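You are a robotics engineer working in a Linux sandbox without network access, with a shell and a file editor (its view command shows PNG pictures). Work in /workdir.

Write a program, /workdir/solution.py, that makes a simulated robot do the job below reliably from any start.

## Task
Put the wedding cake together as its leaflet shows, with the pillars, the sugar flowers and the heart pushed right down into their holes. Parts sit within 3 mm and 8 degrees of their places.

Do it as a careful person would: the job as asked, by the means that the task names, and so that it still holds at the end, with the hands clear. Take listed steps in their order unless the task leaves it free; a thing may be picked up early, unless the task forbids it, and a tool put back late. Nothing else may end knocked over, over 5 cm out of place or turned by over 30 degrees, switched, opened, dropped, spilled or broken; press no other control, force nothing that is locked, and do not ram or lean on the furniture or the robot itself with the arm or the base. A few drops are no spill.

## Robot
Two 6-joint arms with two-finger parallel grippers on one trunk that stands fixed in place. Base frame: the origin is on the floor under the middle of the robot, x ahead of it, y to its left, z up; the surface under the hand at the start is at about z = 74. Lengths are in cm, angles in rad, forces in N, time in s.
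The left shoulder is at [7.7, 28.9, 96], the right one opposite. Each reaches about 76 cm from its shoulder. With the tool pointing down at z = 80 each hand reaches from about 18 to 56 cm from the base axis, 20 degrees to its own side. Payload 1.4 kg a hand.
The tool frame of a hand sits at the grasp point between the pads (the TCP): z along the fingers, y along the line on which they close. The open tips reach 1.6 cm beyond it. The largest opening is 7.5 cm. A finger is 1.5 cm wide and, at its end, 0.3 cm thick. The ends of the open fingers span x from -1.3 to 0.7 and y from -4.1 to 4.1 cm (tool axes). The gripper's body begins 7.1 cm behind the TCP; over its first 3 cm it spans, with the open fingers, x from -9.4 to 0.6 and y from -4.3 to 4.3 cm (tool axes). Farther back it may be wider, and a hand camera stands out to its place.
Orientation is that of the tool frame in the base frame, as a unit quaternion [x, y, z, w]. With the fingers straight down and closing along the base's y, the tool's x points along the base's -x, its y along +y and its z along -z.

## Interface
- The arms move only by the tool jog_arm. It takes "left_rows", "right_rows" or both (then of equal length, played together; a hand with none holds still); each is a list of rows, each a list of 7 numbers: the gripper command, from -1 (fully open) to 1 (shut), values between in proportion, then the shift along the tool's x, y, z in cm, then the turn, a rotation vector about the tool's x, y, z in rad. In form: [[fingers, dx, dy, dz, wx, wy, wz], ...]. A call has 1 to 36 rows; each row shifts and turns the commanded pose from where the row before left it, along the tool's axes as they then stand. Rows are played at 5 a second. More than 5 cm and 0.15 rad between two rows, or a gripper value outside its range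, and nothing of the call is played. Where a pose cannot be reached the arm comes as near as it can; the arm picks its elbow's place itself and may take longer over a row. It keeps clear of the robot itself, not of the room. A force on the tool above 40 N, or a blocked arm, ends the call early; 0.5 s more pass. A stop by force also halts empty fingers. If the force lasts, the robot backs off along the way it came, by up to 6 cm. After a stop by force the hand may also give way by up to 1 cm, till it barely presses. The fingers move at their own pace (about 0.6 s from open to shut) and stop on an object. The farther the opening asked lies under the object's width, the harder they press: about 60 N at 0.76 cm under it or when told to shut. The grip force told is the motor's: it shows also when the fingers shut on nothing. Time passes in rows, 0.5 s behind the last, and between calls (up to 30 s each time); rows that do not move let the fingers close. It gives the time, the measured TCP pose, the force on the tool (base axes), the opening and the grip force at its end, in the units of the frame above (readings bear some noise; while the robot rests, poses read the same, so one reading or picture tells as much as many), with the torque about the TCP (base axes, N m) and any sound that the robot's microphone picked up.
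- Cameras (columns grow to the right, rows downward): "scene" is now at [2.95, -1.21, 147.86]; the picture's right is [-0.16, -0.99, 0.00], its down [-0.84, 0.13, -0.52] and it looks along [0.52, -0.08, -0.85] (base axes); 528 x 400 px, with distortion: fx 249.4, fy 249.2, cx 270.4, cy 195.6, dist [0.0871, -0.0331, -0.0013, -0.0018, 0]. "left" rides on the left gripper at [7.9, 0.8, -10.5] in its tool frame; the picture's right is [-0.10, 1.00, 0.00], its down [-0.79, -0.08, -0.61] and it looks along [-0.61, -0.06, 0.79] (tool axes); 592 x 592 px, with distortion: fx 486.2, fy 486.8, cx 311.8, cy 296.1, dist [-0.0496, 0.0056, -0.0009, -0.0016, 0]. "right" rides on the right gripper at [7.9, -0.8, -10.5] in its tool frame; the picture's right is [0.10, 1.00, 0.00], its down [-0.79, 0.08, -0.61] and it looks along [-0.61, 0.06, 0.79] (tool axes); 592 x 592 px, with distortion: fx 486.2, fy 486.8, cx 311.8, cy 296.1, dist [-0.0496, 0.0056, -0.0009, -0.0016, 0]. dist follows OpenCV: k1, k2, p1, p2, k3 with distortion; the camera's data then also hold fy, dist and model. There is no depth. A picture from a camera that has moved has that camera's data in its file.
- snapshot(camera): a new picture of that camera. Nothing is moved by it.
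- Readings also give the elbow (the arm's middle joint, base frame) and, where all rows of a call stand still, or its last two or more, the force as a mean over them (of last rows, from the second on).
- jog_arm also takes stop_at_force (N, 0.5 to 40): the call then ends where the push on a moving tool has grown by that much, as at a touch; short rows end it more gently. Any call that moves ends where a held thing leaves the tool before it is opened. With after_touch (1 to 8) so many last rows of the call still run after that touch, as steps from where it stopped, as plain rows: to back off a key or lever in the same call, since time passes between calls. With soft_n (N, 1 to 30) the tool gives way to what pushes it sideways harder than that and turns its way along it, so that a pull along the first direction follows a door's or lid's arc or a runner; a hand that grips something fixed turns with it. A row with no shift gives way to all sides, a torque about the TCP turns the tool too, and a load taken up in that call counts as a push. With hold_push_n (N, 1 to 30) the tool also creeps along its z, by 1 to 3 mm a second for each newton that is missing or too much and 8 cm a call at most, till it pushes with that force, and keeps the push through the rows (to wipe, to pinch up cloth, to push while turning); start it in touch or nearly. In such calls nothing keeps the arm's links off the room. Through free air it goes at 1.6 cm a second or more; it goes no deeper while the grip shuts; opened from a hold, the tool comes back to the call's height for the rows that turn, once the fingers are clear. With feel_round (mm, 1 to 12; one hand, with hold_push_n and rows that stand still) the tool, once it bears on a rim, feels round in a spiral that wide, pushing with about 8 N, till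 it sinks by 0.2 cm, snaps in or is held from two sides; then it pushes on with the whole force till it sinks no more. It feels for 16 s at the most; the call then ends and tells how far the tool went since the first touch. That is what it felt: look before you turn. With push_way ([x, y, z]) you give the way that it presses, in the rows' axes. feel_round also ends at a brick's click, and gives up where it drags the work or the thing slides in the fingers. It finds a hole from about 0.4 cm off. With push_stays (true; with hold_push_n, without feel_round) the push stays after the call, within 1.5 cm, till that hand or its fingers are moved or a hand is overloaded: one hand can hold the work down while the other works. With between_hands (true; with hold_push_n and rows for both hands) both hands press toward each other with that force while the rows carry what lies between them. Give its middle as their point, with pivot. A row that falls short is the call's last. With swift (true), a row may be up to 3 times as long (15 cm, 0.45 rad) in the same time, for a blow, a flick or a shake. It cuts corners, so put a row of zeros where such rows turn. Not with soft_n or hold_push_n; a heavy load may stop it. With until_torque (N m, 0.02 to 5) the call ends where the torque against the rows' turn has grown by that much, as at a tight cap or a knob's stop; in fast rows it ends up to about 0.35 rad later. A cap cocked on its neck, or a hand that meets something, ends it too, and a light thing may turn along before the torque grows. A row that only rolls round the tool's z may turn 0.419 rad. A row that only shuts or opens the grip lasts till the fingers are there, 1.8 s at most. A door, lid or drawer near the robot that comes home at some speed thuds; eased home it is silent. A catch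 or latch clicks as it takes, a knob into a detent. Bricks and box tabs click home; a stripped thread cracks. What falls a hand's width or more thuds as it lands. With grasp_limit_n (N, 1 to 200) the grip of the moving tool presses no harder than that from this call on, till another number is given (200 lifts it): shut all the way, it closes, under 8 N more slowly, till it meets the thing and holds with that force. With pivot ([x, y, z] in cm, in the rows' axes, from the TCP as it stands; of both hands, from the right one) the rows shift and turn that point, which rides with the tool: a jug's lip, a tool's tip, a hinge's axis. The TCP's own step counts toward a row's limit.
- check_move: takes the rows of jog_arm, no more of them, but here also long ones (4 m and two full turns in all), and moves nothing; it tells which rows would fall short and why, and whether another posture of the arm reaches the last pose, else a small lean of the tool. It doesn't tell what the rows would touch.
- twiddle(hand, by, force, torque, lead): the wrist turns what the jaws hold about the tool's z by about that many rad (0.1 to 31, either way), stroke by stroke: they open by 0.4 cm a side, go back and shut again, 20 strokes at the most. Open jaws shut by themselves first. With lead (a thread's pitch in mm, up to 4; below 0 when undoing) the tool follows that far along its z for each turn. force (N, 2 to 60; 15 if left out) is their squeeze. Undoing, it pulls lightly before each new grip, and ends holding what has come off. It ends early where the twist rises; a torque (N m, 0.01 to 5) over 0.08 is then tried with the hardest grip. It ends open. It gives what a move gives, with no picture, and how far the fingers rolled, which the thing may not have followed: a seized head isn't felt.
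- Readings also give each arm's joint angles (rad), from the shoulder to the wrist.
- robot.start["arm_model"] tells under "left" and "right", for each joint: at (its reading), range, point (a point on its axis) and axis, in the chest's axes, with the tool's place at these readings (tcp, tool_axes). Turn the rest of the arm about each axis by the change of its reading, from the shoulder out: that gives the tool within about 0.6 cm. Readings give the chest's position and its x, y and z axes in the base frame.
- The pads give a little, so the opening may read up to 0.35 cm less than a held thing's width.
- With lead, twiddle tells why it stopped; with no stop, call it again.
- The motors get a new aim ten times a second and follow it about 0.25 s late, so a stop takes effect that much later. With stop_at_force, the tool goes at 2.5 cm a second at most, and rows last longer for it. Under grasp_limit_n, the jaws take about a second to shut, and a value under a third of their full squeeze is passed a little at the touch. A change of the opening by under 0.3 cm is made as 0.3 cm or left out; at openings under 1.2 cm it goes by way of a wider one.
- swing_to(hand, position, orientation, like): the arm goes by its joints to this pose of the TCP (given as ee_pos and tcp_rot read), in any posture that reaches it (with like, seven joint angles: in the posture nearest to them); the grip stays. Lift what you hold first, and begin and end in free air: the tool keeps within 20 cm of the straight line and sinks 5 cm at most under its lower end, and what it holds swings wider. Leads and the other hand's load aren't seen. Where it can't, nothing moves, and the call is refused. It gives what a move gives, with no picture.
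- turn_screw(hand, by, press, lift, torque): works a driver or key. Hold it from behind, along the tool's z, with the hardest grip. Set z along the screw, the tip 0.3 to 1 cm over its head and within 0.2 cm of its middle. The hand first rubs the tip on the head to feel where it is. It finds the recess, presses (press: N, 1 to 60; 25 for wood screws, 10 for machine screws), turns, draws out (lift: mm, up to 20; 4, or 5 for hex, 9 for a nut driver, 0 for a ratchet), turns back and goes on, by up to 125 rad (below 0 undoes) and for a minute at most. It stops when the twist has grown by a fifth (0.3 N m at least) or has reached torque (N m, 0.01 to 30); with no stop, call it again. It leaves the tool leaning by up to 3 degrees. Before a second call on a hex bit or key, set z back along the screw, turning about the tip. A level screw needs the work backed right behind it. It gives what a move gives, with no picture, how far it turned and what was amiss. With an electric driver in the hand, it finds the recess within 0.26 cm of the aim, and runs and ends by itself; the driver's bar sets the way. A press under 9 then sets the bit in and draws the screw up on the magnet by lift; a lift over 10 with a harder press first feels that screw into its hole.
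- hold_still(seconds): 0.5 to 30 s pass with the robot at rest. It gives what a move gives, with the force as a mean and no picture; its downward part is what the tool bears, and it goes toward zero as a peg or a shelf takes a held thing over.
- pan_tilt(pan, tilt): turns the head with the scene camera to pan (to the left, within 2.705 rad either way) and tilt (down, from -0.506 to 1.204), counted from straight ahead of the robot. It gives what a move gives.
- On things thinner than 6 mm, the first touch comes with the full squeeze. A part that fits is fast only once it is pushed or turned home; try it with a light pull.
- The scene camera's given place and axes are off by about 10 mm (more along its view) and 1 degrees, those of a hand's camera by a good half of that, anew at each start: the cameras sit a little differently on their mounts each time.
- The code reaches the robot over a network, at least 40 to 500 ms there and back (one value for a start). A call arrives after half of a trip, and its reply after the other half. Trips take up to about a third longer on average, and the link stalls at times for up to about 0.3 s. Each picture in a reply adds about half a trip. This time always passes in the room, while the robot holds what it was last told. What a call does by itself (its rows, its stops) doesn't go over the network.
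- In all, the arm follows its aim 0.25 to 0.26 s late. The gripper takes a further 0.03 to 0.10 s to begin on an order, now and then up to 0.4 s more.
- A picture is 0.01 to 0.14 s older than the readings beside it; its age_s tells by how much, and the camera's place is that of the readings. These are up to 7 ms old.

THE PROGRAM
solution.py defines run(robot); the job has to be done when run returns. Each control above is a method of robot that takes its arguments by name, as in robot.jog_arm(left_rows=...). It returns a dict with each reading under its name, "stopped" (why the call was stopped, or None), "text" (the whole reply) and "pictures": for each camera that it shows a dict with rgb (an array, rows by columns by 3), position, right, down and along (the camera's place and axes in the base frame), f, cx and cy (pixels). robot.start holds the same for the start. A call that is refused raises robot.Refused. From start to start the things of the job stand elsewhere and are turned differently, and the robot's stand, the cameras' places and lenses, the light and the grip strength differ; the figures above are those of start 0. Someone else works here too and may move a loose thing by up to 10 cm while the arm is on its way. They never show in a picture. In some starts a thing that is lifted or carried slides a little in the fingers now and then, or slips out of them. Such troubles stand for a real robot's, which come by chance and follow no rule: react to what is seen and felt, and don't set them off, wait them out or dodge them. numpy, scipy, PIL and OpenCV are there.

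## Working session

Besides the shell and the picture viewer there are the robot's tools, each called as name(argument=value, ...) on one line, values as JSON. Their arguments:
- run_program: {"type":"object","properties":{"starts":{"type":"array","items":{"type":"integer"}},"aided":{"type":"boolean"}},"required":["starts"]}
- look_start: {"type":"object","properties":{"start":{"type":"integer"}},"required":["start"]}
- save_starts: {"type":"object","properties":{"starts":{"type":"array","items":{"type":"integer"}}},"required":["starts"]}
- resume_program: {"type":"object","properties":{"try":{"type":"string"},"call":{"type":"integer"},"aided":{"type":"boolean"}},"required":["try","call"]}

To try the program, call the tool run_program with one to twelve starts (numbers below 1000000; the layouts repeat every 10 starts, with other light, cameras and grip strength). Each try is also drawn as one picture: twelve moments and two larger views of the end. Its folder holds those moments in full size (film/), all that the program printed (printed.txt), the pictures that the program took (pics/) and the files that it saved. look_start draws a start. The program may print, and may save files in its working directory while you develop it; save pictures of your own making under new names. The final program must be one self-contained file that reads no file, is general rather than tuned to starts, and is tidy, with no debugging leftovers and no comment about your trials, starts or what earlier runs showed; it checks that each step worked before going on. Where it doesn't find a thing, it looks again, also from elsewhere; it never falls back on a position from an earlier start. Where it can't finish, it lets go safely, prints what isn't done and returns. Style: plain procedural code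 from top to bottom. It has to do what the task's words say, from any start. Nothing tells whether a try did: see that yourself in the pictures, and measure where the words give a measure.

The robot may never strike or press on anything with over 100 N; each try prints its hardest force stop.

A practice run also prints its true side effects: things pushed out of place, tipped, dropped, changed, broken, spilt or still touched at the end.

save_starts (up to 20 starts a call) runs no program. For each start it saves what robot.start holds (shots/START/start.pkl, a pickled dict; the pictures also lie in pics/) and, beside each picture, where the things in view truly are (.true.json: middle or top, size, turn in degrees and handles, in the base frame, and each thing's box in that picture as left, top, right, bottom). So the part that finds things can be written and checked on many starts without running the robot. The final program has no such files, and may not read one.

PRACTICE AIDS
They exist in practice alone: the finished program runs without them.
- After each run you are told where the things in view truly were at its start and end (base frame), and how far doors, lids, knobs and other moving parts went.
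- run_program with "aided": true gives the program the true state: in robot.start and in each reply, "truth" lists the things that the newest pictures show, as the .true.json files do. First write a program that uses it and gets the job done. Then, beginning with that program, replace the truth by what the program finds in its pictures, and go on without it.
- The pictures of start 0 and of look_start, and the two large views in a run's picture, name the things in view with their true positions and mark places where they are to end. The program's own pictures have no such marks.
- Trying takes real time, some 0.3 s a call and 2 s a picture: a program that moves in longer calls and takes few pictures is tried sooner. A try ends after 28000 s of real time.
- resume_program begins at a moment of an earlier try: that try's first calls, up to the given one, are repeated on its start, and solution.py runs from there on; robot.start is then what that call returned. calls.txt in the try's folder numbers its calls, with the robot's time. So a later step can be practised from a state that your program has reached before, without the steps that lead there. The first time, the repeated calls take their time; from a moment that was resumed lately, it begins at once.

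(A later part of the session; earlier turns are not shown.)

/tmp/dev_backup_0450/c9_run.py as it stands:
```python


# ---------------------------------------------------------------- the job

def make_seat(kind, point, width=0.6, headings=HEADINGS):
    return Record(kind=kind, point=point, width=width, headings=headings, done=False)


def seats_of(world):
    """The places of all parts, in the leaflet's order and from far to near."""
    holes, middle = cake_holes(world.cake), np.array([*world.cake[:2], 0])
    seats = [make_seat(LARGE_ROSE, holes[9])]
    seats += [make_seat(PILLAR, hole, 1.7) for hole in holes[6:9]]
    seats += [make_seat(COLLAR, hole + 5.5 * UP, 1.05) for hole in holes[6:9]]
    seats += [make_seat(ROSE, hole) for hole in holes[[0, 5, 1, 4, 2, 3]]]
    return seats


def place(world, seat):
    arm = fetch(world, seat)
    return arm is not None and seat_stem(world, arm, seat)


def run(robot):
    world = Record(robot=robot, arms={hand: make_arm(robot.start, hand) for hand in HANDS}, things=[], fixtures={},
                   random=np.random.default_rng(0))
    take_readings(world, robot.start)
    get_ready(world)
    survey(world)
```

```bash
cd /workdir; ls dev | head -100; wc -l dev/c*_*.py; cat dev/c1_kin.py dev/c15_parts.py dev/c2_move.py
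```

```text
c15_parts.py
c1_kin.py
c2_move.py
c3_cal.py
c4_plan.py
c55_see.py
c5_grasp.py
c6_start.py
c7_aim.py
c85_seat.py
c8_fetch.py
c9_run.py
e30.py
e31.py
e32.py
e33.py
e34.py
e35.py
e36.py
e37.py
e38.py
e39.py
e40.py
e41.py
e42.py
e_tier.py
ed.py
ins.py
layouts.pkl
lg
mk10.py
mock.py
o
off.py
old
sm
st
t_fl.py
t_tr.py
t_yaw.py
x_dev.py
z_end.py
   101 dev/c15_parts.py
   158 dev/c1_kin.py
   195 dev/c2_move.py
   121 dev/c3_cal.py
   195 dev/c4_plan.py
   273 dev/c55_see.py
   101 dev/c5_grasp.py
   158 dev/c6_start.py
   176 dev/c7_aim.py
   325 dev/c85_seat.py
   228 dev/c8_fetch.py
    61 dev/c9_run.py
  2092 total
from itertools import combinations
from types import SimpleNamespace as Record

import cv2
import numpy as np
from scipy.optimize import least_squares
from scipy.spatial.transform import Rotation

# Lengths are in cm, angles in rad, forces in N.

HANDS = ("left", "right")
AHEAD, UP = np.array([1.0, 0.0, 0.0]), np.array([0.0, 0.0, 1.0])
TABLE_Z = 74.0
HEADINGS = np.radians(np.arange(0, 360, 10.0))

# The arm: shoulder offset, upper arm, forearm, wrist link, and the TCP as seen from the wrist.
SHOULDER, UPPER_ARM, FOREARM, WRIST = 2.0, 26.4, 25.225, 7.4
TOOL = np.array([4.4, 0.0, 16.63])
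ELBOW_BEND = 0.2402
JOINT_LOW = np.array([-2.4, -1.535, 0.0, -1.296, -1.536, -2.059])
JOINT_HIGH = np.array([2.4, 2.059, 2.814, 1.776, 1.536, 2.059])
STIFFNESS = np.array([80.0, 80.0, 80.0, 10.0, 10.0, 10.0])
FRICTION = np.array([0.006, 0.021, 0.012, 0.014, 0.013, 0.012])  # how far a joint trails its command
DROOP = np.array([0, 0, 0.005, 0, 0, 0])  # and how far it hangs below it
FINGERTIP = np.array([0.48, 3.97, 1.6])

# The errors that calibration finds for each arm: name, count and expected size.
ERRORS = (("cam_shift", [0.7] * 3), ("cam_turn", [0.01] * 3), ("zero", [0.006, 0.008, 0.007, 0.045, 0.03, 0.045]),
          ("sag", [1e-6, 0.003, 0.004, 0.006, 0.006, 1e-6]), ("play", [0.001] * 6),
          ("base_shift", [0.25] * 3), ("base_turn", [0.004] * 2))
ERROR_SIZE = np.concatenate([size for _, size in ERRORS])
USUAL_PLAY = np.array([0.0024, 0.0014, 0.0006, 0.0009, 0.001, 0.002])


def unit(v):
    v = np.asarray(v, float)
    return v / np.maximum(np.linalg.norm(v, axis=-1, keepdims=True), 1e-9)


def norm(v):
    return np.linalg.norm(v, axis=-1)


def turn(axis, angle):
    """Rotation matrices about the x (0), y (1) or z (2) axis."""
    angle = np.asarray(angle, float)
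    i, j = (axis + 1) % 3, (axis + 2) % 3
    m = np.zeros(angle.shape + (3, 3))
    m[..., axis, axis] = 1
    m[..., i, i] = m[..., j, j] = np.cos(angle)
    m[..., j, i] = np.sin(angle)
    m[..., i, j] = -m[..., j, i]
    return m


def rotation(vector):
    return Rotation.from_rotvec(vector).as_matrix()


def rotvec(matrix):
    return Rotation.from_matrix(matrix).as_rotvec()


def apply(matrices, vectors):
    return (matrices @ np.asarray(vectors, float)[..., None])[..., 0]


def leaning(heading, lean, roll=0.0):
    """The tool pointing down, tipped by `lean` toward the compass direction `heading`."""
    return turn(2, heading) @ turn(1, np.pi - np.asarray(lean)) @ turn(2, roll)


def chain(arm, q):
    """Nominal tool pose, joint points and joint axes for joint angles q (..., 6)."""
    r1 = turn(2, q[..., 0])
    r2 = r1 @ turn(1, q[..., 1])
    r3 = r2 @ turn(1, q[..., 2])
    r4 = r3 @ turn(1, q[..., 3])
    rot = r4 @ turn(0, q[..., 4]) @ turn(2, q[..., 5])
    shoulder = arm.base + SHOULDER * r1[..., 0]
    elbow = shoulder + UPPER_ARM * r2[..., 2]
    knuckle = elbow + FOREARM * r3[..., 2]
    wrist = knuckle + WRIST * r4[..., 2]
    points = np.stack([arm.base + 0 * wrist, shoulder, elbow, knuckle, wrist, wrist], -2)
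    axes = np.stack([r1[..., 2], r1[..., 1], r1[..., 1], r1[..., 1], r4[..., 0], rot[..., 2]], -2)
    return wrist + rot @ TOOL, rot, points, axes


def nominal_joints(arm, pos, rot):
    """Joint angles for nominal tool poses; NaN where the arm is too short."""
    w = pos - rot @ TOOL - arm.base
    q0 = np.arctan2(w[..., 1], w[..., 0])
    m = turn(2, -q0) @ rot
    pitch = (np.arctan2(m[..., 0, 2], m[..., 2, 2]) + 1) % (2 * np.pi) - 1
    r = np.hypot(w[..., 0], w[..., 1]) - SHOULDER - WRIST * np.sin(pitch)
    z = w[..., 2] - WRIST * np.cos(pitch)
    c = (r * r + z * z - UPPER_ARM ** 2 - FOREARM ** 2) / (2 * UPPER_ARM * FOREARM)
    q2 = np.where(np.abs(c) <= 1.003, np.arccos(np.clip(c, -1, 1)), np.nan)
    q1 = np.arctan2(r, z) - np.arctan2(FOREARM * np.sin(q2), UPPER_ARM + FOREARM * np.cos(q2))
    return np.stack([q0, q1, q2, pitch - q1 - q2, np.arcsin(np.clip(-m[..., 1, 2], -1, 1)),
                     np.arctan2(m[..., 1, 0], m[..., 1, 1])], -1)


def joint_room(q):
    """How far the nearest joint is from its limit; negative out of reach."""
    return np.nan_to_num(np.minimum(q - JOINT_LOW, JOINT_HIGH - q).min(-1), nan=-9.0)


def weight_torque(points, axes, middle, weight):
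    """The torque (N m) on each joint from a weight that hangs at `middle`."""
    lever = middle[..., None, :] - points
    return 0.01 * weight * (lever[..., 0] * axes[..., 1] - lever[..., 1] * axes[..., 0])


def gravity_torque(arm, q):
    pos, rot, points, axes = chain(arm, q)
    middles = [(points[..., i, :] + points[..., i + 1, :]) / 2 for i in (1, 2, 3)]
    middles += [points[..., 4, :] + reach * rot[..., 2] for reach in (1.0, 6.5)] + [pos]
    return sum((np.arange(6) <= link + 1) * weight_torque(points, axes, middle, weight)
               for link, (weight, middle) in enumerate(zip((12.8, 8.8, 4.4, 3.4, 7.8, arm.weight), middles)))


def set_errors(arm, values):
    arm.errors = values
    parts = np.split(values, np.cumsum([len(size) for _, size in ERRORS])[:-1])
    for (name, _), part in zip(ERRORS, parts):
        setattr(arm, name, part)
    arm.base_rot = rotation([*arm.base_turn, 0])
    arm.cam_pos = arm.mount_pos + arm.cam_shift
    arm.cam_rot = arm.mount_rot @ rotation(arm.cam_turn)


def true_pose(arm, q, heading=0.0, torque=None):
    """Where the tool really is at motor readings q, after the joints last moved by `heading`."""
    torque = gravity_torque(arm, q) if torque is None else torque
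    pos, rot = chain(arm, q + arm.zero + arm.sag * torque - (USUAL_PLAY + arm.play) * heading)[:2]
    return arm.base + arm.base_shift + (pos - arm.base) @ arm.base_rot.T, arm.base_rot @ rot


def joints_for(arm, pos, rot):
    """The motor readings at which the tool really has this pose."""
    pos = arm.base + (pos - arm.base - arm.base_shift) @ arm.base_rot
    q = nominal_joints(arm, pos, arm.base_rot.T @ rot) - arm.zero
    return q - arm.sag * gravity_torque(arm, q)


def make_arm(start, hand):
    side = 1 if hand == "left" else -1
    along = unit([-0.609, -0.0597 * side, 0.791])
    right = unit(np.cross(np.cross(along, [-0.0977 * side, 0.9952, 0]), along))
    first, second = start["arm_model"][hand]["point"][:2]
    arm = Record(name=hand, side=side, base=np.array([*first[:2], second[2]]) + start["chest position"],
                 mount_pos=np.array([7.92, 0.79 * side, -10.47]),
                 mount_rot=np.column_stack([right, np.cross(along, right), along]),
                 q=None, heading=np.zeros(6), grip=-1.0, sights=[], failed=[], tips=None, load=None, weight=0.0,
                 stiction=FRICTION, trail=FRICTION, droop=DROOP)
    set_errors(arm, np.zeros(len(ERROR_SIZE)))
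    return arm


# ---------------------------------------------------------------- the parts

GREEN, BLUE, WHITE, WOOD, LEAF, YELLOW, PINK, RED, DARK = 2 ** np.arange(9)
PINCH = np.array([-0.15, 0.0, 1.0])  # the point between the pads at which parts are held


def ring(radius, degrees):
    return radius * np.column_stack([np.cos(np.radians(degrees)), np.sin(np.radians(degrees)), np.zeros(len(degrees))])


def turned(*profile):
    """Points on a body of revolution, from its (height, radius) pairs."""
    return np.vstack([ring(radius, np.arange(0, 360, 22.5)) + height * UP for height, radius in profile])


STEM = ((0, 0.15), (0.12, 0.25), (1.4, 0.25))
BUD_HOLES = ring(4.5, [60, 300, 180]) + 6.7 * UP


def flower(name, count, colour, radius, height, grip):
    head = turned(*[(2.3 + (height - 2.3) * h, radius * r) for h, r in
                    ((0, 0.4), (0.18, 0.78), (0.42, 1), (0.68, 0.95), (0.88, 0.68), (1, 0.3))])
    return Record(name=name, count=count, shape=((0, 2.4, 0.25), (2.4, height, radius)), grip=grip,
                  widths=(1.3 * radius, 2 * radius), squeeze=40, lean=0.5, headings=HEADINGS, turns=36,
                  fallen=((-UP, 0.02),), weight=0, depth=2.4, edge=STEM, ribbon=None, holes=None, middle=(2.3 + height) / 2,
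                  spot=(colour | LEAF, radius, (75.2, 76.2, 77.4, 78.2)),
                  looks=((colour, head), (WHITE, turned((0, 0.25), (2.0, 0.25))),
                         (LEAF, turned((2.15, 0.3), (2.45, 0.55 * radius)))))


# shape: cylinders (from, to, radius) above the foot. grip: the height at which it is gripped.
# fallen: an axis that it may have when it has fallen over, and how unlikely that is.
# widths: the least and most that it measures there. lean, headings: how the hand best leans on it, from which sides.
# turns: in how many turns about its axis it looks the same. depth: how far it goes into or over its place.
# edge: the profile (height, radius) of its lower end. ribbon: the same of a tier's ribbon's upper edge.
# holes: the places and the width of the holes in its top.
# spot: the colour, radius and levels at which its `middle` is searched. looks: convex pieces and their colours.
LARGE_ROSE = flower("large rose", 1, RED, 2.05, 5.4, 3.9)
ROSE = flower("rose", 6, PINK, 1.35, 4.4, 3.55)
BUD = flower("rosebud", 3, YELLOW, 1.15, 4.1, 3.45)
HEART_EDGE = ((0.3, 2.4), (1.75, 3.85), (2.05, 4.55), (1.75, 5.3), (1.0, 5.55))
HEART = Record(name="heart", count=1, shape=((0, 2.6, 0.3), (2.6, 5.6, 2.1)), grip=4.6,
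               widths=(0.7, 4.1), squeeze=30, lean=0.55, headings=HEADINGS[::9], turns=2,
               fallen=((AHEAD, 0.2),), weight=0, depth=1.6, edge=STEM, ribbon=None, holes=None,
               middle=4.2, spot=(YELLOW, 1.2, (74.8, 79.8)),
               looks=((YELLOW, np.array([(x, side * y, z) for y, z in HEART_EDGE for x in (-0.35, 0.35) for side in (-1, 1)])),
                      (YELLOW, turned((1.6, 0.55), (2.5, 0.55)))))
PILLAR = Record(name="pillar", count=3, shape=((0, 12.5, 0.8),), grip=9.0,
                widths=(1.3, 1.6), squeeze=40, lean=0.3, headings=HEADINGS, turns=36,
                fallen=((AHEAD, 0.1),), weight=0, depth=7.0, edge=((0, 0.52), (0.6, 0.8), (3.5, 0.8)), ribbon=None,
                holes=([12.5 * UP], 1.05), middle=8.0, spot=(WHITE, 0.8, (74.8, 82.5)), looks=((WHITE, turned((3.0, 0.8), (12.5, 0.8))),))
COLLAR = Record(name="collar", count=3, shape=((0, 1.6, 1.35),), grip=1.1,
                widths=(2.2, 2.7), squeeze=40, lean=0.4, headings=HEADINGS, turns=36,
                fallen=(), weight=0, depth=5.5, edge=((0, 1.35), (1.6, 1.35)), ribbon=None, holes=None,
                middle=0.8, spot=(YELLOW, 1.45, (75.0,)),
                looks=((YELLOW, turned((0, 1.35), (1.6, 1.35))), (~YELLOW, turned((0.9, 0.55)))))
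MIDDLE_TIER = Record(name="middle tier", count=1,
                     shape=((0, 1.0, 5.0), (1.0, 1.4, 6.9), (1.4, 6.7, 6.1), (6.7, 9.5, 0.6)), grip=7.9,
                     widths=(0.9, 1.2), squeeze=4, lean=0.6, headings=HEADINGS[3::6], turns=3,
                     fallen=(), weight=4.0, depth=1.0, edge=((1.0, 6.9), (1.4, 6.9)), ribbon=(2.95, 6.0),
                     holes=(BUD_HOLES, 0.6), middle=4.0, spot=(WHITE | PINK, 6.8, (78.0,)),
                     looks=((WHITE | PINK, turned((1.0, 6.9), (1.4, 6.9), (6.3, 6.1), (6.7, 5.7))),))
TOP_TIER = Record(name="top tier", count=1, shape=((0, 5.2, 2.85),), grip=3.9,
                  widths=(4.3, 5.5), squeeze=4, lean=0.5, headings=HEADINGS, turns=36,
                  fallen=(), weight=0.75, depth=2.8, edge=((0, 2.9), (0.3, 2.95)), ribbon=(1.5, 2.75),
                  holes=([5.2 * UP], 0.6), middle=2.6, spot=(WHITE | PINK, 3.0, (76.6,)),
                  looks=((WHITE | PINK, turned((0.1, 2.95), (4.9, 2.75), (5.2, 2.45))),))
FLOWERS = (LARGE_ROSE, ROSE, BUD)
TIERS = (MIDDLE_TIER, TOP_TIER)  # these are soft, and narrower along the closing line while they are gripped
KINDS = (*TIERS, PILLAR, HEART, COLLAR, *FLOWERS)


def make_thing(kind, foot, axis=UP, yaw=0.0):
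    return Record(kind=kind, foot=np.array(foot, float), axis=unit(axis), yaw=yaw, grip=kind.grip, widths=kind.widths,
                  squash=np.eye(3), seated=False, quality=0.0)


def middle_of(thing):
    return thing.foot + thing.kind.middle * thing.axis


def tipped_to(axis):
    """The least rotation that takes the vertical to this axis."""
    hinge = np.array([-axis[1], axis[0], 0.0])
    return rotation((unit(hinge) if norm(hinge) > 1e-6 else np.array([1.0, 0, 0])) * np.arctan2(norm(hinge), axis[2]))


def frame_of(thing):
    return tipped_to(thing.axis) @ turn(2, thing.yaw)


def held(arm):
    """The arm's load, which is known in the tool frame, as a thing in the base frame."""
    frame = arm.rot @ arm.load.frame
    spoke = frame[:, 0] @ tipped_to(frame[:, 2])
    thing = make_thing(arm.load.kind, arm.pos + arm.rot @ arm.load.foot, frame[:, 2], np.arctan2(spoke[1], spoke[0]))
    if thing.kind in TIERS:
        thing.squash -= np.clip(1 - (arm.gap + 0.06) / thing.kind.widths[1], 0, 0.25) * np.outer(arm.rot[:, 1], arm.rot[:, 1])
    return thing


# ---------------------------------------------------------------- moving and looking

def take_readings(world, reply):
    world.reply = reply
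    for arm in world.arms.values():
        q = nominal_joints(arm, np.array(reply[arm.name + "_ee_pos"]),
                           Rotation.from_quat(reply[arm.name + "_tcp_rot"]).as_matrix())
        if arm.q is not None:
            arm.heading = np.where(np.abs(q - arm.q) > 0.004, np.sign(q - arm.q), arm.heading)
        arm.q = q
        arm.pos, arm.rot = true_pose(arm, q, arm.heading)
        arm.gap, arm.squeeze = reply[arm.name + "_finger_gap"], reply[arm.name + "_grip_force"]
        arm.force = np.array(reply[arm.name + "_force"])


def rows_through(arm, aims, grip):
    """Rows for jog_arm that lead the commanded pose through these joint angles."""
    pos, rot = chain(arm, np.vstack([arm.aim, aims]))[:2]
    back = rot[:-1].transpose(0, 2, 1)
    steps = np.hstack([apply(back, np.diff(pos, axis=0)), rotvec(back @ rot[1:])])
    return [[float(grip), *map(float, step)] for step in steps]


def effort(arm, way):
    """The length of each step of a way through joint angles, in rows at full speed."""
    pos, rot = chain(arm, way)[:2]
    turns = np.arccos(np.clip(((rot[..., :-1, :, :] * rot[..., 1:, :, :]).sum((-1, -2)) - 1) / 2, -1, 1))
    return np.maximum(norm(np.diff(pos, axis=-2)) / 4.8, turns / 0.145)


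def spaced(arm, start, aims, longest=1.0):
    """The way from `start` through the joint angles, cut into steps of at most so many rows."""
    out = []
    for aim in aims:
        count = int(8 * effort(arm, np.linspace(start, aim, 9)).max() / longest) + 1
        out.extend(np.linspace(start, aim, count + 1)[1:])
        start = aim
    return np.array(out)


def take_over(world, arm):
    """Make the arm's present pose its commanded one, which is unknown at first and after a stop."""
    arm.aim = arm.q
    pos, rot = chain(arm, arm.q)[:2]
    try:
        take_readings(world, world.robot.swing_to(hand=arm.name, position=pos.tolist(),
                                                  orientation=Rotation.from_matrix(rot).as_quat().tolist()))
    except world.robot.Refused:
        pass


def play(world, arm, aims, **options):
    """Command the joint angles, one in each row. Tells whether all of them were played."""
    pos, _, points, axes = chain(arm, np.array(aims))
    aims = aims - arm.droop - weight_torque(points, axes, pos, arm.weight) / STIFFNESS
    aims = spaced(arm, arm.aim, np.clip(aims, JOINT_LOW + 0.005, JOINT_HIGH - 0.005))
    for first in range(0, len(aims), 36):
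        part = aims[first:first + 36]
        reply = world.robot.jog_arm(**{arm.name + "_rows": rows_through(arm, part, arm.grip)}, **options)
        arm.aim = part[-1]
        take_readings(world, reply)
        if reply["stopped"] or "out of reach" in reply["text"]:
            take_over(world, arm)
            return False
    return True


def strain(arm, q):
    """Each joint's friction at joint angles q, as a share of its usual one: the shoulder's grows with its load."""
    return np.where(np.arange(6) == 1, (np.abs(gravity_torque(arm, q)) + 2) / 10, 1)


def glide(world, arm, aims, speed=0.85, touching=False):
    """Ease through the joint angles, leading each joint by its friction, which is learned in free air."""
    way = np.vstack([arm.q, spaced(arm, arm.q, aims, 0.25)])
    gone = np.concatenate([[0], np.cumsum(effort(arm, way) + 1e-6)])
    count = np.ceil(gone[-1] / speed + 2.2)
    row = np.arange(count)
    pace = np.minimum(1, np.minimum((row + 0.6) / 2.2, (count - row - 0.4) / 3))
    q = np.column_stack([np.interp(np.cumsum(pace) / pace.sum() * gone[-1], gone, joint) for joint in way.T])
    turning = np.clip(np.diff(np.vstack([arm.q, q]), axis=0) / pace[:, None] / 0.003, -1, 1)
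    led = q + turning * arm.trail * strain(arm, q)
    if not play(world, arm, np.vstack([led, led[-1], led[-1], q[-1]])):
        return False
    DEV.glides.append((arm.name, speed, count, q[-1], q[-1] - way[0], turning[-1], q[-1] - arm.q, arm.trail, bool(arm.load), arm.droop))  #D
    if not touching:
        last_way = np.trunc(turning[-3:].mean(0))
        short = np.clip(q[-1] - arm.q, -0.01, 0.01) * last_way
        arm.trail = np.clip(arm.trail + 0.12 * short, 0.3 * FRICTION, 2.2 * FRICTION)
        arm.droop = np.clip(arm.droop - 0.1 * short * last_way, -1.2 * FRICTION, 1.2 * FRICTION)
    return True


def straight_way(arm, start, goal, count):
    """Joint angles (..., count, 6) on which the tool goes straight from one posture to another."""
    (p, r), (p_goal, r_goal) = chain(arm, start)[:2], chain(arm, goal)[:2]
    share = np.linspace(0, 1, count)[:, None]
    turns = rotvec(np.nan_to_num(np.swapaxes(r, -1, -2) @ r_goal).reshape(-1, 3, 3)).reshape(p.shape)
    steps = rotation((turns[..., None, :] * share).reshape(-1, 3)).reshape(p.shape[:-1] + (count, 3, 3))
    return nominal_joints(arm, p[..., None, :] + (p_goal - p)[..., None, :] * share, r[..., None, :, :] @ steps)


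def slide(world, arm, pos, rot, speed=0.5, touching=False):
    """Go straight to a pose, or as far toward it as the arm reaches."""
    goal = joints_for(arm, pos, rot)
    if joint_room(goal) < 0:
        share = np.linspace(0, 1, 12)[:, None]
        way = joints_for(arm, arm.pos + share * (pos - arm.pos), rot)
        goal = np.vstack([arm.q, way[joint_room(way) > 0]])[-1]
    way = straight_way(arm, arm.q, goal, 7)[1:]
    return glide(world, arm, np.vstack([way[joint_room(way) > 0], goal]), speed, touching)


def levers(arm, point):
    """How far a point of the tool goes for a turn of each joint, (3, 6)."""
    pos, rot, points, axes = chain(arm, arm.q + arm.zero)
    return np.cross(axes, pos + rot @ point - points).T


def nudge(world, arm, point, target, within=0.06, height_within=0.2, tries=6):
    """Bring a point of the tool right to a target by short pulses that overcome the joints' stiction."""
    worst = norm(target - arm.pos - arm.rot @ point) + 0.35
    for attempt in range(tries + 1):
        miss = target - arm.pos - arm.rot @ point
        if attempt == tries or norm(miss) > worst or norm(miss[:2]) < within and abs(miss[2]) < height_within:
            return miss
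        lever, start, wanted = levers(arm, point), arm.q, np.zeros(6)
        if abs(miss[2]) > height_within:
            wanted[[1, 3, 4]] = np.linalg.solve(lever[:, [1, 3, 4]], miss)
        else:
            wanted[[3, 4]] = np.linalg.solve(lever[:2, [3, 4]], miss[:2])
        wanted = np.clip(wanted, -0.06, 0.06) * (np.abs(wanted) * norm(lever.T) > within / 2)
        far, way = np.abs(wanted) > 0.012, np.sign(wanted)
        lead = way * arm.stiction * strain(arm, start)
        play(world, arm, [start + lead + wanted * np.where(far, 1.2, 2.2), start + wanted + 0.8 * far * lead, start + wanted])
        DEV.nudges.append((arm.name, start, wanted, arm.q - start, arm.stiction, arm.trail, arm.droop, arm.weight, DEV.n))  #D
        short = np.clip(way * (wanted - (arm.q - start)), -0.004, 0.004)
        arm.stiction = np.clip(arm.stiction + 0.7 * short, 0.5 * FRICTION, 2.2 * FRICTION)


def set_opening(world, arm, gap, **options):
    arm.grip = float(np.clip(1 - gap / 3.75, -1, 1))
    take_readings(world, world.robot.jog_arm(**{arm.name + "_rows": [[arm.grip, 0, 0, 0, 0, 0, 0]]}, **options))


def wait(world, seconds):
    take_readings(world, world.robot.hold_still(seconds=seconds))


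def look(world, arm=None):
    """A new picture from this arm's camera, or from the head's, with the camera's corrected pose."""
    name = arm.name if arm else "scene"
    shot = world.robot.snapshot(camera=name)["pictures"][name]
    view = Record(arm=arm, rgb=np.asarray(shot["rgb"]), colours=None, dist=np.array(shot.get("dist", np.zeros(5)), float),
                  matrix=np.array([[shot["f"], 0, shot["cx"]], [0, shot.get("fy", shot["f"]), shot["cy"]], [0, 0, 1]]),
                  pos=np.array(shot["position"], float), rot=np.column_stack([shot["right"], shot["down"], shot["along"]]))
    if arm:
        rot = view.rot @ arm.mount_rot.T
        view.q = nominal_joints(arm, view.pos - rot @ arm.mount_pos, rot)
        view.heading, view.gap = arm.heading, arm.gap
        place_view(view)
    return view


def place_view(view):
    view.tool_pos, view.tool_rot = true_pose(view.arm, view.q, view.heading)
    view.pos = view.tool_pos + view.tool_rot @ view.arm.cam_pos
    view.rot = view.tool_rot @ view.arm.cam_rot


def project(view, points):
    """Pixels of base-frame points (..., 3)."""
    local = (np.asarray(points, float) - view.pos) @ view.rot
    depth = np.maximum(local[..., 2], 0.5)
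    x, y = np.clip(local[..., 0] / depth, -1.6, 1.6), np.clip(local[..., 1] / depth, -1.6, 1.6)
    k1, k2, p1, p2, k3 = view.dist
    r2 = x * x + y * y
    gain = 1 + r2 * (k1 + r2 * (k2 + r2 * k3))
    u = x * gain + 2 * p1 * x * y + p2 * (r2 + 2 * x * x)
    v = y * gain + p1 * (r2 + 2 * y * y) + 2 * p2 * x * y
    return np.stack([view.matrix[0, 0] * u + view.matrix[0, 2], view.matrix[1, 1] * v + view.matrix[1, 2]], -1)


def straighten(view, pixels):
    """Pixels as points (x, y, 1) in the camera's frame."""
    flat = cv2.undistortPoints(np.asarray(pixels, float).reshape(-1, 1, 2), view.matrix, view.dist)
    return np.hstack([flat[:, 0], np.ones((len(flat), 1))])


def on_level(view, pixels, z):
    """Where the rays through these pixels meet the level plane at height z."""
    rays = straighten(view, pixels) @ view.rot.T
    return view.pos + rays * (z - view.pos[2]) / np.minimum(rays[:, 2:], -1e-3)
```

```bash
cd /workdir; cat dev/c8_fetch.py dev/c9_run.py
```

```text
# ---------------------------------------------------------------- fetching a part

def forget(world, thing):
    world.things = [other for other in world.things if other is not thing]


def loose(world, kind):
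    return [thing for thing in world.things if thing.kind is kind and not thing.seated]


def look_round(world, arm, target, distance, count, without=None, steepness=0.8):
    """Pictures of the target from sides that differ as much as they can."""
    park(world, other_arm(world, arm))
    q, rays, distances = viewpoints(world, arm, target, distance, distance + 12)
    scores = 2 * np.minimum(open_view(world, arm, target, rays, without), 0.8) - 0.07 * distances + 0.5 * ease_of(q) \
        - 2 * np.abs(rays[:, 2] + steepness) + 3
    views = []
    while len(views) < count:
        best = travel_to_best(world, arm, q, scores - 0.2 * norm(q - arm.q))
        if best is None:
            break
        views.append(look(world, arm))
        scores -= 3 * np.exp(-(norm(rays - rays[best]) / 0.55) ** 2)
    return views


def inspect(world, arm, thing):
    """Look closely at how a part lies. Gives it as it is now, or None if it isn't there."""
    arm.grip = -1.0
    views = look_round(world, arm, middle_of(thing), 18 + 1.5 * thing.kind.spot[1], 3, thing)
    forget(world, thing)
    seen = fit_thing(world, make_thing(thing.kind, thing.foot, thing.axis, thing.yaw), views, 2.0) if views else None
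    for v in views: keep(v, 'inspect', thing=dev_thing(seen))  #D
    say('  inspect', arm.name, dev_thing(seen), 'was', middle_of(thing), dev_truth(world, seen))  #D
    if not seen or seen.quality < 0.3 or any(overlap(seen, other) for other in world.things):
        world.refuted.append(thing)
        return None
    if seen.kind is MIDDLE_TIER:
        seen.yaw = tier_turn(make_thing(MIDDLE_TIER, seen.foot), views)
        say('  yaw', seen.yaw and np.degrees(seen.yaw))  #D
        if seen.yaw is None:
            return None
    world.things.append(seen)
    return seen


def holds(arm):
    """Whether the fingers are stopped at about the width of their load."""
    least, most = arm.load.widths
    return max(least - 0.4, 0.2) < arm.gap < 1.15 * most + 0.3


def let_go(world, arm, extra=1.0):
    """Ease off, open the fingers a little and draw back along them."""
    arm.load, arm.weight = None, 0.0
    play(world, arm, [arm.q])
    set_opening(world, arm, arm.gap + extra)
    slide(world, arm, arm.pos - 4.5 * arm.rot[:, 2], arm.rot, 0.35)


def pinch_dowel(world, arm):
    """Shut the fingers on the middle tier's dowel: hard enough to carry it, but so that the cake keeps no dent.

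    A short run-up makes the first touch light, and the fingers open again at once if they press too hard.
    """
    for needed in (5.3, 5.0, 4.7, 4.4, 4.0, 3.5, 2.5):
        set_opening(world, arm, 1.78)
        wait(world, 1.0)
        set_opening(world, arm, 0, grasp_limit_n=MIDDLE_TIER.squeeze + 2 * world.slips)
        forces = [0.0, arm.squeeze]
        log = ['%.2f/%.1f' % (arm.gap, arm.squeeze)]  #D
        while len(forces) < 8 and not (arm.squeeze > 13 and (arm.gap < 0.9 or forces[-2] > 13)):
            wait(world, 0.5)
            forces.append(arm.squeeze)
            log.append('%.2f/%.1f' % (arm.gap, arm.squeeze))  #D
        say('  pinch', *log)  #D
        if arm.squeeze < 13 and np.mean(forces[-2:]) > needed + 0.8 * world.slips:
            return
    set_opening(world, arm, 2.6)


def reach_for(world, arm, thing, rot, in_sight):
    """Bring the open fingers round the part, correcting by the hand's own camera. Tells whether they are there."""
    tried = any(norm(place - grip_point(thing)) < 1 for place, _ in arm.failed)
    for back in (2.0, 0.0):
        if in_sight:
            view = look(world, arm)
            shift, quality, _ = match(view, thing, 1.0)
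            if quality < (0.08 if tried else 0.25) and back:
                keep(view, 'last', thing=dev_thing(thing)); say('  last look FAILS', shift, quality, _)  #D
                return False
            shift = tier_shift(view, thing) if thing.kind is MIDDLE_TIER else shift * (quality > 0.25)
            keep(view, 'last', thing=dev_thing(thing)); say('  last look', shift, quality, _)  #D
            thing.foot = thing.foot + shift
        slide(world, arm, grip_point(thing) - rot @ PINCH - back * rot[:, 2], rot, 0.25)
    miss = nudge(world, arm, PINCH, grip_point(thing), 0.12, 0.15, 4)
    say('  at grip', -miss, arm.force)  #D
    if norm(miss) > 0.6:
        let_go(world, arm, 0)
    return norm(miss) <= 0.6


def grip(world, arm, thing, rot, in_sight=True):
    """Take the part and lift it clear. Tells whether the hand holds it."""
    kind = thing.kind
    arm.grip = 1 - open_gap(thing) / 3.75
    if not (park(world, other_arm(world, arm))
            and travel(world, arm, joints_for(arm, grip_point(thing) - rot @ PINCH - 4.5 * rot[:, 2], rot))
            and reach_for(world, arm, thing, rot, in_sight)):
        say('  not reached')  #D
        return False
    if kind is MIDDLE_TIER:
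        pinch_dowel(world, arm)
    else:
        set_opening(world, arm, 0, grasp_limit_n=kind.squeeze)
        wait(world, 1.5 if kind in TIERS else 0.5)
    frame = rot.T @ frame_of(thing)
    pinch = (grip_point(thing) - arm.pos) @ arm.rot * [1, 0, 1]
    arm.load = Record(kind=kind, foot=pinch - thing.grip * frame[:, 2], frame=frame, widths=thing.widths, rays=[])
    if holds(arm):
        arm.weight = kind.weight
        top, rot = arm.pos + lift_for(world, thing) * UP, arm.rot
        slide(world, arm, top + 0.5 * UP, rot, 0.25)
        if arm.pos[2] < top[2] - 0.5:
            slide(world, arm, top + 1.5 * UP, rot, 0.25)
    keep(look(world, arm), 'lifted'); say('  lifted gap', arm.gap, arm.squeeze, 'lean', np.arctan2(-frame[0, 2], -frame[2, 2]), 'pinch', pinch, dev_truth(world, held(arm)))  #D
    if holds(arm):
        forget(world, thing)
        return True
    world.slips += kind is MIDDLE_TIER and arm.weight > 0 and world.slips < 2
    let_go(world, arm, open_gap(thing) - arm.gap)
    return False


def free_spots(world, room):
    """Places on the table with so much room round them, spread over it."""
    points = grid_around(*world.cake[:2], 24, 55)[::3, ::3].reshape(-1, 3) + TABLE_Z * UP
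    inside = np.array([cv2.pointPolygonTest(world.table, tuple(point[:2]), True) for point in points])
    solids = [(*solid[:-1], 999) for solid in solids_of(world, world.things)]
    spare = np.minimum(distance_to(solids, points + 200 * UP), inside - 1) - room
    scores = np.where(spare > 0, np.minimum(spare, 2.5) - 0.1 * norm(points[:, :2] - [32, 0]), -99)
    spots = []
    while len(spots) < 10 and scores.max() > -99:
        spots.append(points[scores.argmax()])
        scores[norm(points - spots[-1]) < 7] = -99
    return spots


def lay_down(world, arm, merits):
    """Put the held part on the table so that it can be taken anew, in a better way."""
    load, kind = arm.load, arm.load.kind
    headings, leans = (a.ravel() for a in np.meshgrid(HEADINGS[::2], np.radians(np.arange(-50, 66, 5.0))))
    rest = np.pi / 2 if kind in (HEART, PILLAR) else LYING * (kind in FLOWERS)
    rots = leaning(headings, leans) if rest else turn(2, HEADINGS) @ load.frame.T
    axes, width = rots @ load.frame[:, 2], load.widths[1]
    tilts = np.arccos(axes[:, 2].clip(-1, 1))
    points = np.vstack([points for _, points in kind.looks] + [0 * UP]) - kind.middle * UP
    heights = 0.15 - np.array([(points @ tipped_to(axis)[2]).min() for axis in axes])
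    middle, options = load.foot + kind.middle * load.frame[:, 2], []
    for spot in free_spots(world, kind.spot[1] + 1.8):
        pos = spot + heights[:, None] * UP - rots @ middle
        steps = ((0, 0, width + 1.5), (3, 0, width), (0, 4.5, width + 1.5))
        scores = 0.3 * rate(world, arm, pos, rots, steps) - 3 * np.abs(tilts - rest + 0.1 * (kind in FLOWERS))
        scores[rate(world, arm, pos, rots, steps) < 0.8] = -99
        for _ in range(6 if rest else 1):
            best = scores.argmax()
            if scores[best] < -50:
                break
            way = unit(axes[best] * [1, 1, 0])
            thing = posed(make_thing(kind, spot), np.sin(rest) * way + np.cos(rest) * UP, np.arctan2(way[1], way[0]))
            thing.foot[2] += resting_height(world, thing) - middle_of(thing)[2]
            options.append((scores[best] + max(best_grasp(world, thing, merits).score, -2), thing, pos[best], rots[best]))
            scores[unit(axes * [1, 1, 0]) @ way > 0.8] = -99
    if options:
        scores, things, pos, rots = zip(*options)
        best = travel_to_best(world, arm, joints_for(arm, np.array(pos) + 3 * UP, np.array(rots)), np.array(scores) - max(scores))
        if best is not None:
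            slide(world, arm, pos[best] + 0.5 * UP, rots[best], 0.3)
            nudge(world, arm, 0 * UP, pos[best], 0.4, 0.12, 3)
            say('  lay down', dev_thing(things[best]), 'score', scores[best], 'tilt', np.degrees(np.arccos((rots[best] @ load.frame)[2, 2])), 'n', len(options), arm.pos - pos[best])  #D
            let_go(world, arm, 1.5)
            world.things.append(things[best])
            return
    say('  NO LAY DOWN', len(options))  #D
    let_go(world, arm)


def plan_fetch(world, things, merits):
    """The best grip on any of these parts: one that leads to the seat (`direct`), or else one for laying it down anew."""
    for rank, planner in enumerate((lambda world, thing: best_grasp(world, thing, merits), grasp_to_lay_down, grasp_in_corner)):
        plan = max((planner(world, thing) for thing in things), key=lambda plan: plan.score)
        plan.direct, plan.rank = rank == 0, rank
        if plan.score > 0:
            break
    return plan


def fetch(world, seat):
    """Get a part for the seat into a hand that can put it there. Gives that arm, or None."""
    kind, merits = seat.kind, seat_merits(world, seat)
    say('FETCH', kind.name, seat.point, {h: m.max(1).round(1) for h, m in merits.items()})  #D
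    for _ in range(10):
        things = loose(world, kind)
        if not things:
            find_again(world, kind)
            continue
        plan = plan_fetch(world, [thing for thing in things if thing.foot[2] > CAKE_TOP - 1] or things, merits)
        arm = plan.arm if plan.score > -4 else world.arms[HANDS[int(plan.thing.foot[1] < 0)]]
        thing, rank = inspect(world, arm, plan.thing), plan.rank
        if not thing:
            find_again(world, kind, middle_of(plan.thing))
            continue
        plan = plan_fetch(world, [thing], merits)
        if plan.rank > rank and plan_fetch(world, loose(world, kind), merits).rank < plan.rank:
            continue
        say('  plan', plan.score, plan.rank, plan.score > -4 and plan.arm.name + str(plan.rank or '') + 's' * (plan.grip == 1), 't', world.reply['time_s'])  #D
        if plan.score > -4:
            thing.grip, thing.widths = plan.grip, plan.widths
            if grip(world, plan.arm, thing, plan.rot):
                if plan.direct:
                    return plan.arm
                lay_down(world, plan.arm, merits)
            else:
                plan.arm.failed.append((grip_point(thing), plan.rot))
            thing.grip, thing.widths = kind.grip, kind.widths
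    return None


# ---------------------------------------------------------------- the job

def make_seat(kind, point, marks=None, width=0.6, steepness=0.45):
    """A place for a part: where its foot goes in, and the holes by which that place is recognised."""
    return Record(kind=kind, point=point, marks=np.array([point]) if marks is None else marks, width=width,
                  steepness=steepness, travel={COLLAR.name: 3.0, TOP_TIER.name: 0.3}.get(kind.name, kind.depth))


def seats_of(world):
    """The places of all parts, in the leaflet's order and from far to near."""
    holes, middle = cake_holes(world.cake), np.array([*world.cake[:2], 0])
    bores = holes[6:9] + (PILLAR_TOP - CAKE_TOP) * UP
    bud_holes = middle + MIDDLE_TOP * UP + BUD_HOLES * [1, 1, 0] @ turn(2, world.cake[2]).T
    return [make_seat(LARGE_ROSE, holes[9]),
            *[make_seat(PILLAR, hole, width=1.7) for hole in holes[6:9]],
            *[make_seat(COLLAR, bore, width=1.05, steepness=0.4) for bore in bores],
            *[make_seat(ROSE, hole) for hole in holes[[0, 5, 1, 4, 2, 3]]],
            make_seat(MIDDLE_TIER, middle + PILLAR_TOP * UP, bores, 1.05, 0.22),
            make_seat(TOP_TIER, middle + DOWEL_TOP * UP, bud_holes, steepness=0.35),
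            *[make_seat(BUD, hole) for hole in bud_holes],
            make_seat(HEART, middle + SUMMIT * UP)]


def place(world, number):
    """Fill a seat, starting over where something goes wrong. Tells whether its part is seen to sit in it."""
    for _ in range(4):
        seat = seats_of(world)[number]
        arm = fetch(world, seat)
        if arm is None:
            break
        if put(world, arm, seat):
            return True
        last_place = arm.pos
        say('  PUT FAILED', bool(arm.load), arm.gap)  #D
        if arm.load and holds(arm):
            slide(world, arm, arm.pos + 2.5 * UP, arm.rot, 0.25)
            lay_down(world, arm, seat_merits(world, seat))
        arm.load, arm.weight, arm.grip = None, 0.0, -1.0
        follow_cake(world)
        find_again(world, seat.kind, last_place)
    return False


def run(robot):
    world = Record(robot=robot, arms={hand: make_arm(robot.start, hand) for hand in HANDS}, things=[], fixtures={},
                   refuted=[], slips=0, random=np.random.default_rng(0))
    take_readings(world, robot.start)
    if not get_ready(world):
        print("Nothing is done: the bottom tier was not found.")
        return
    survey(world)
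    names = [seat.kind.name for seat in seats_of(world)]
    done = 0
    while done < len(names) and place(world, done):
        done += 1
    for arm in world.arms.values():
        arm.grip = -1.0
        park(world, arm)
    print("Not put in place: " + ", ".join(names[done:]) + "." if done < len(names) else "The cake is put together.")
```

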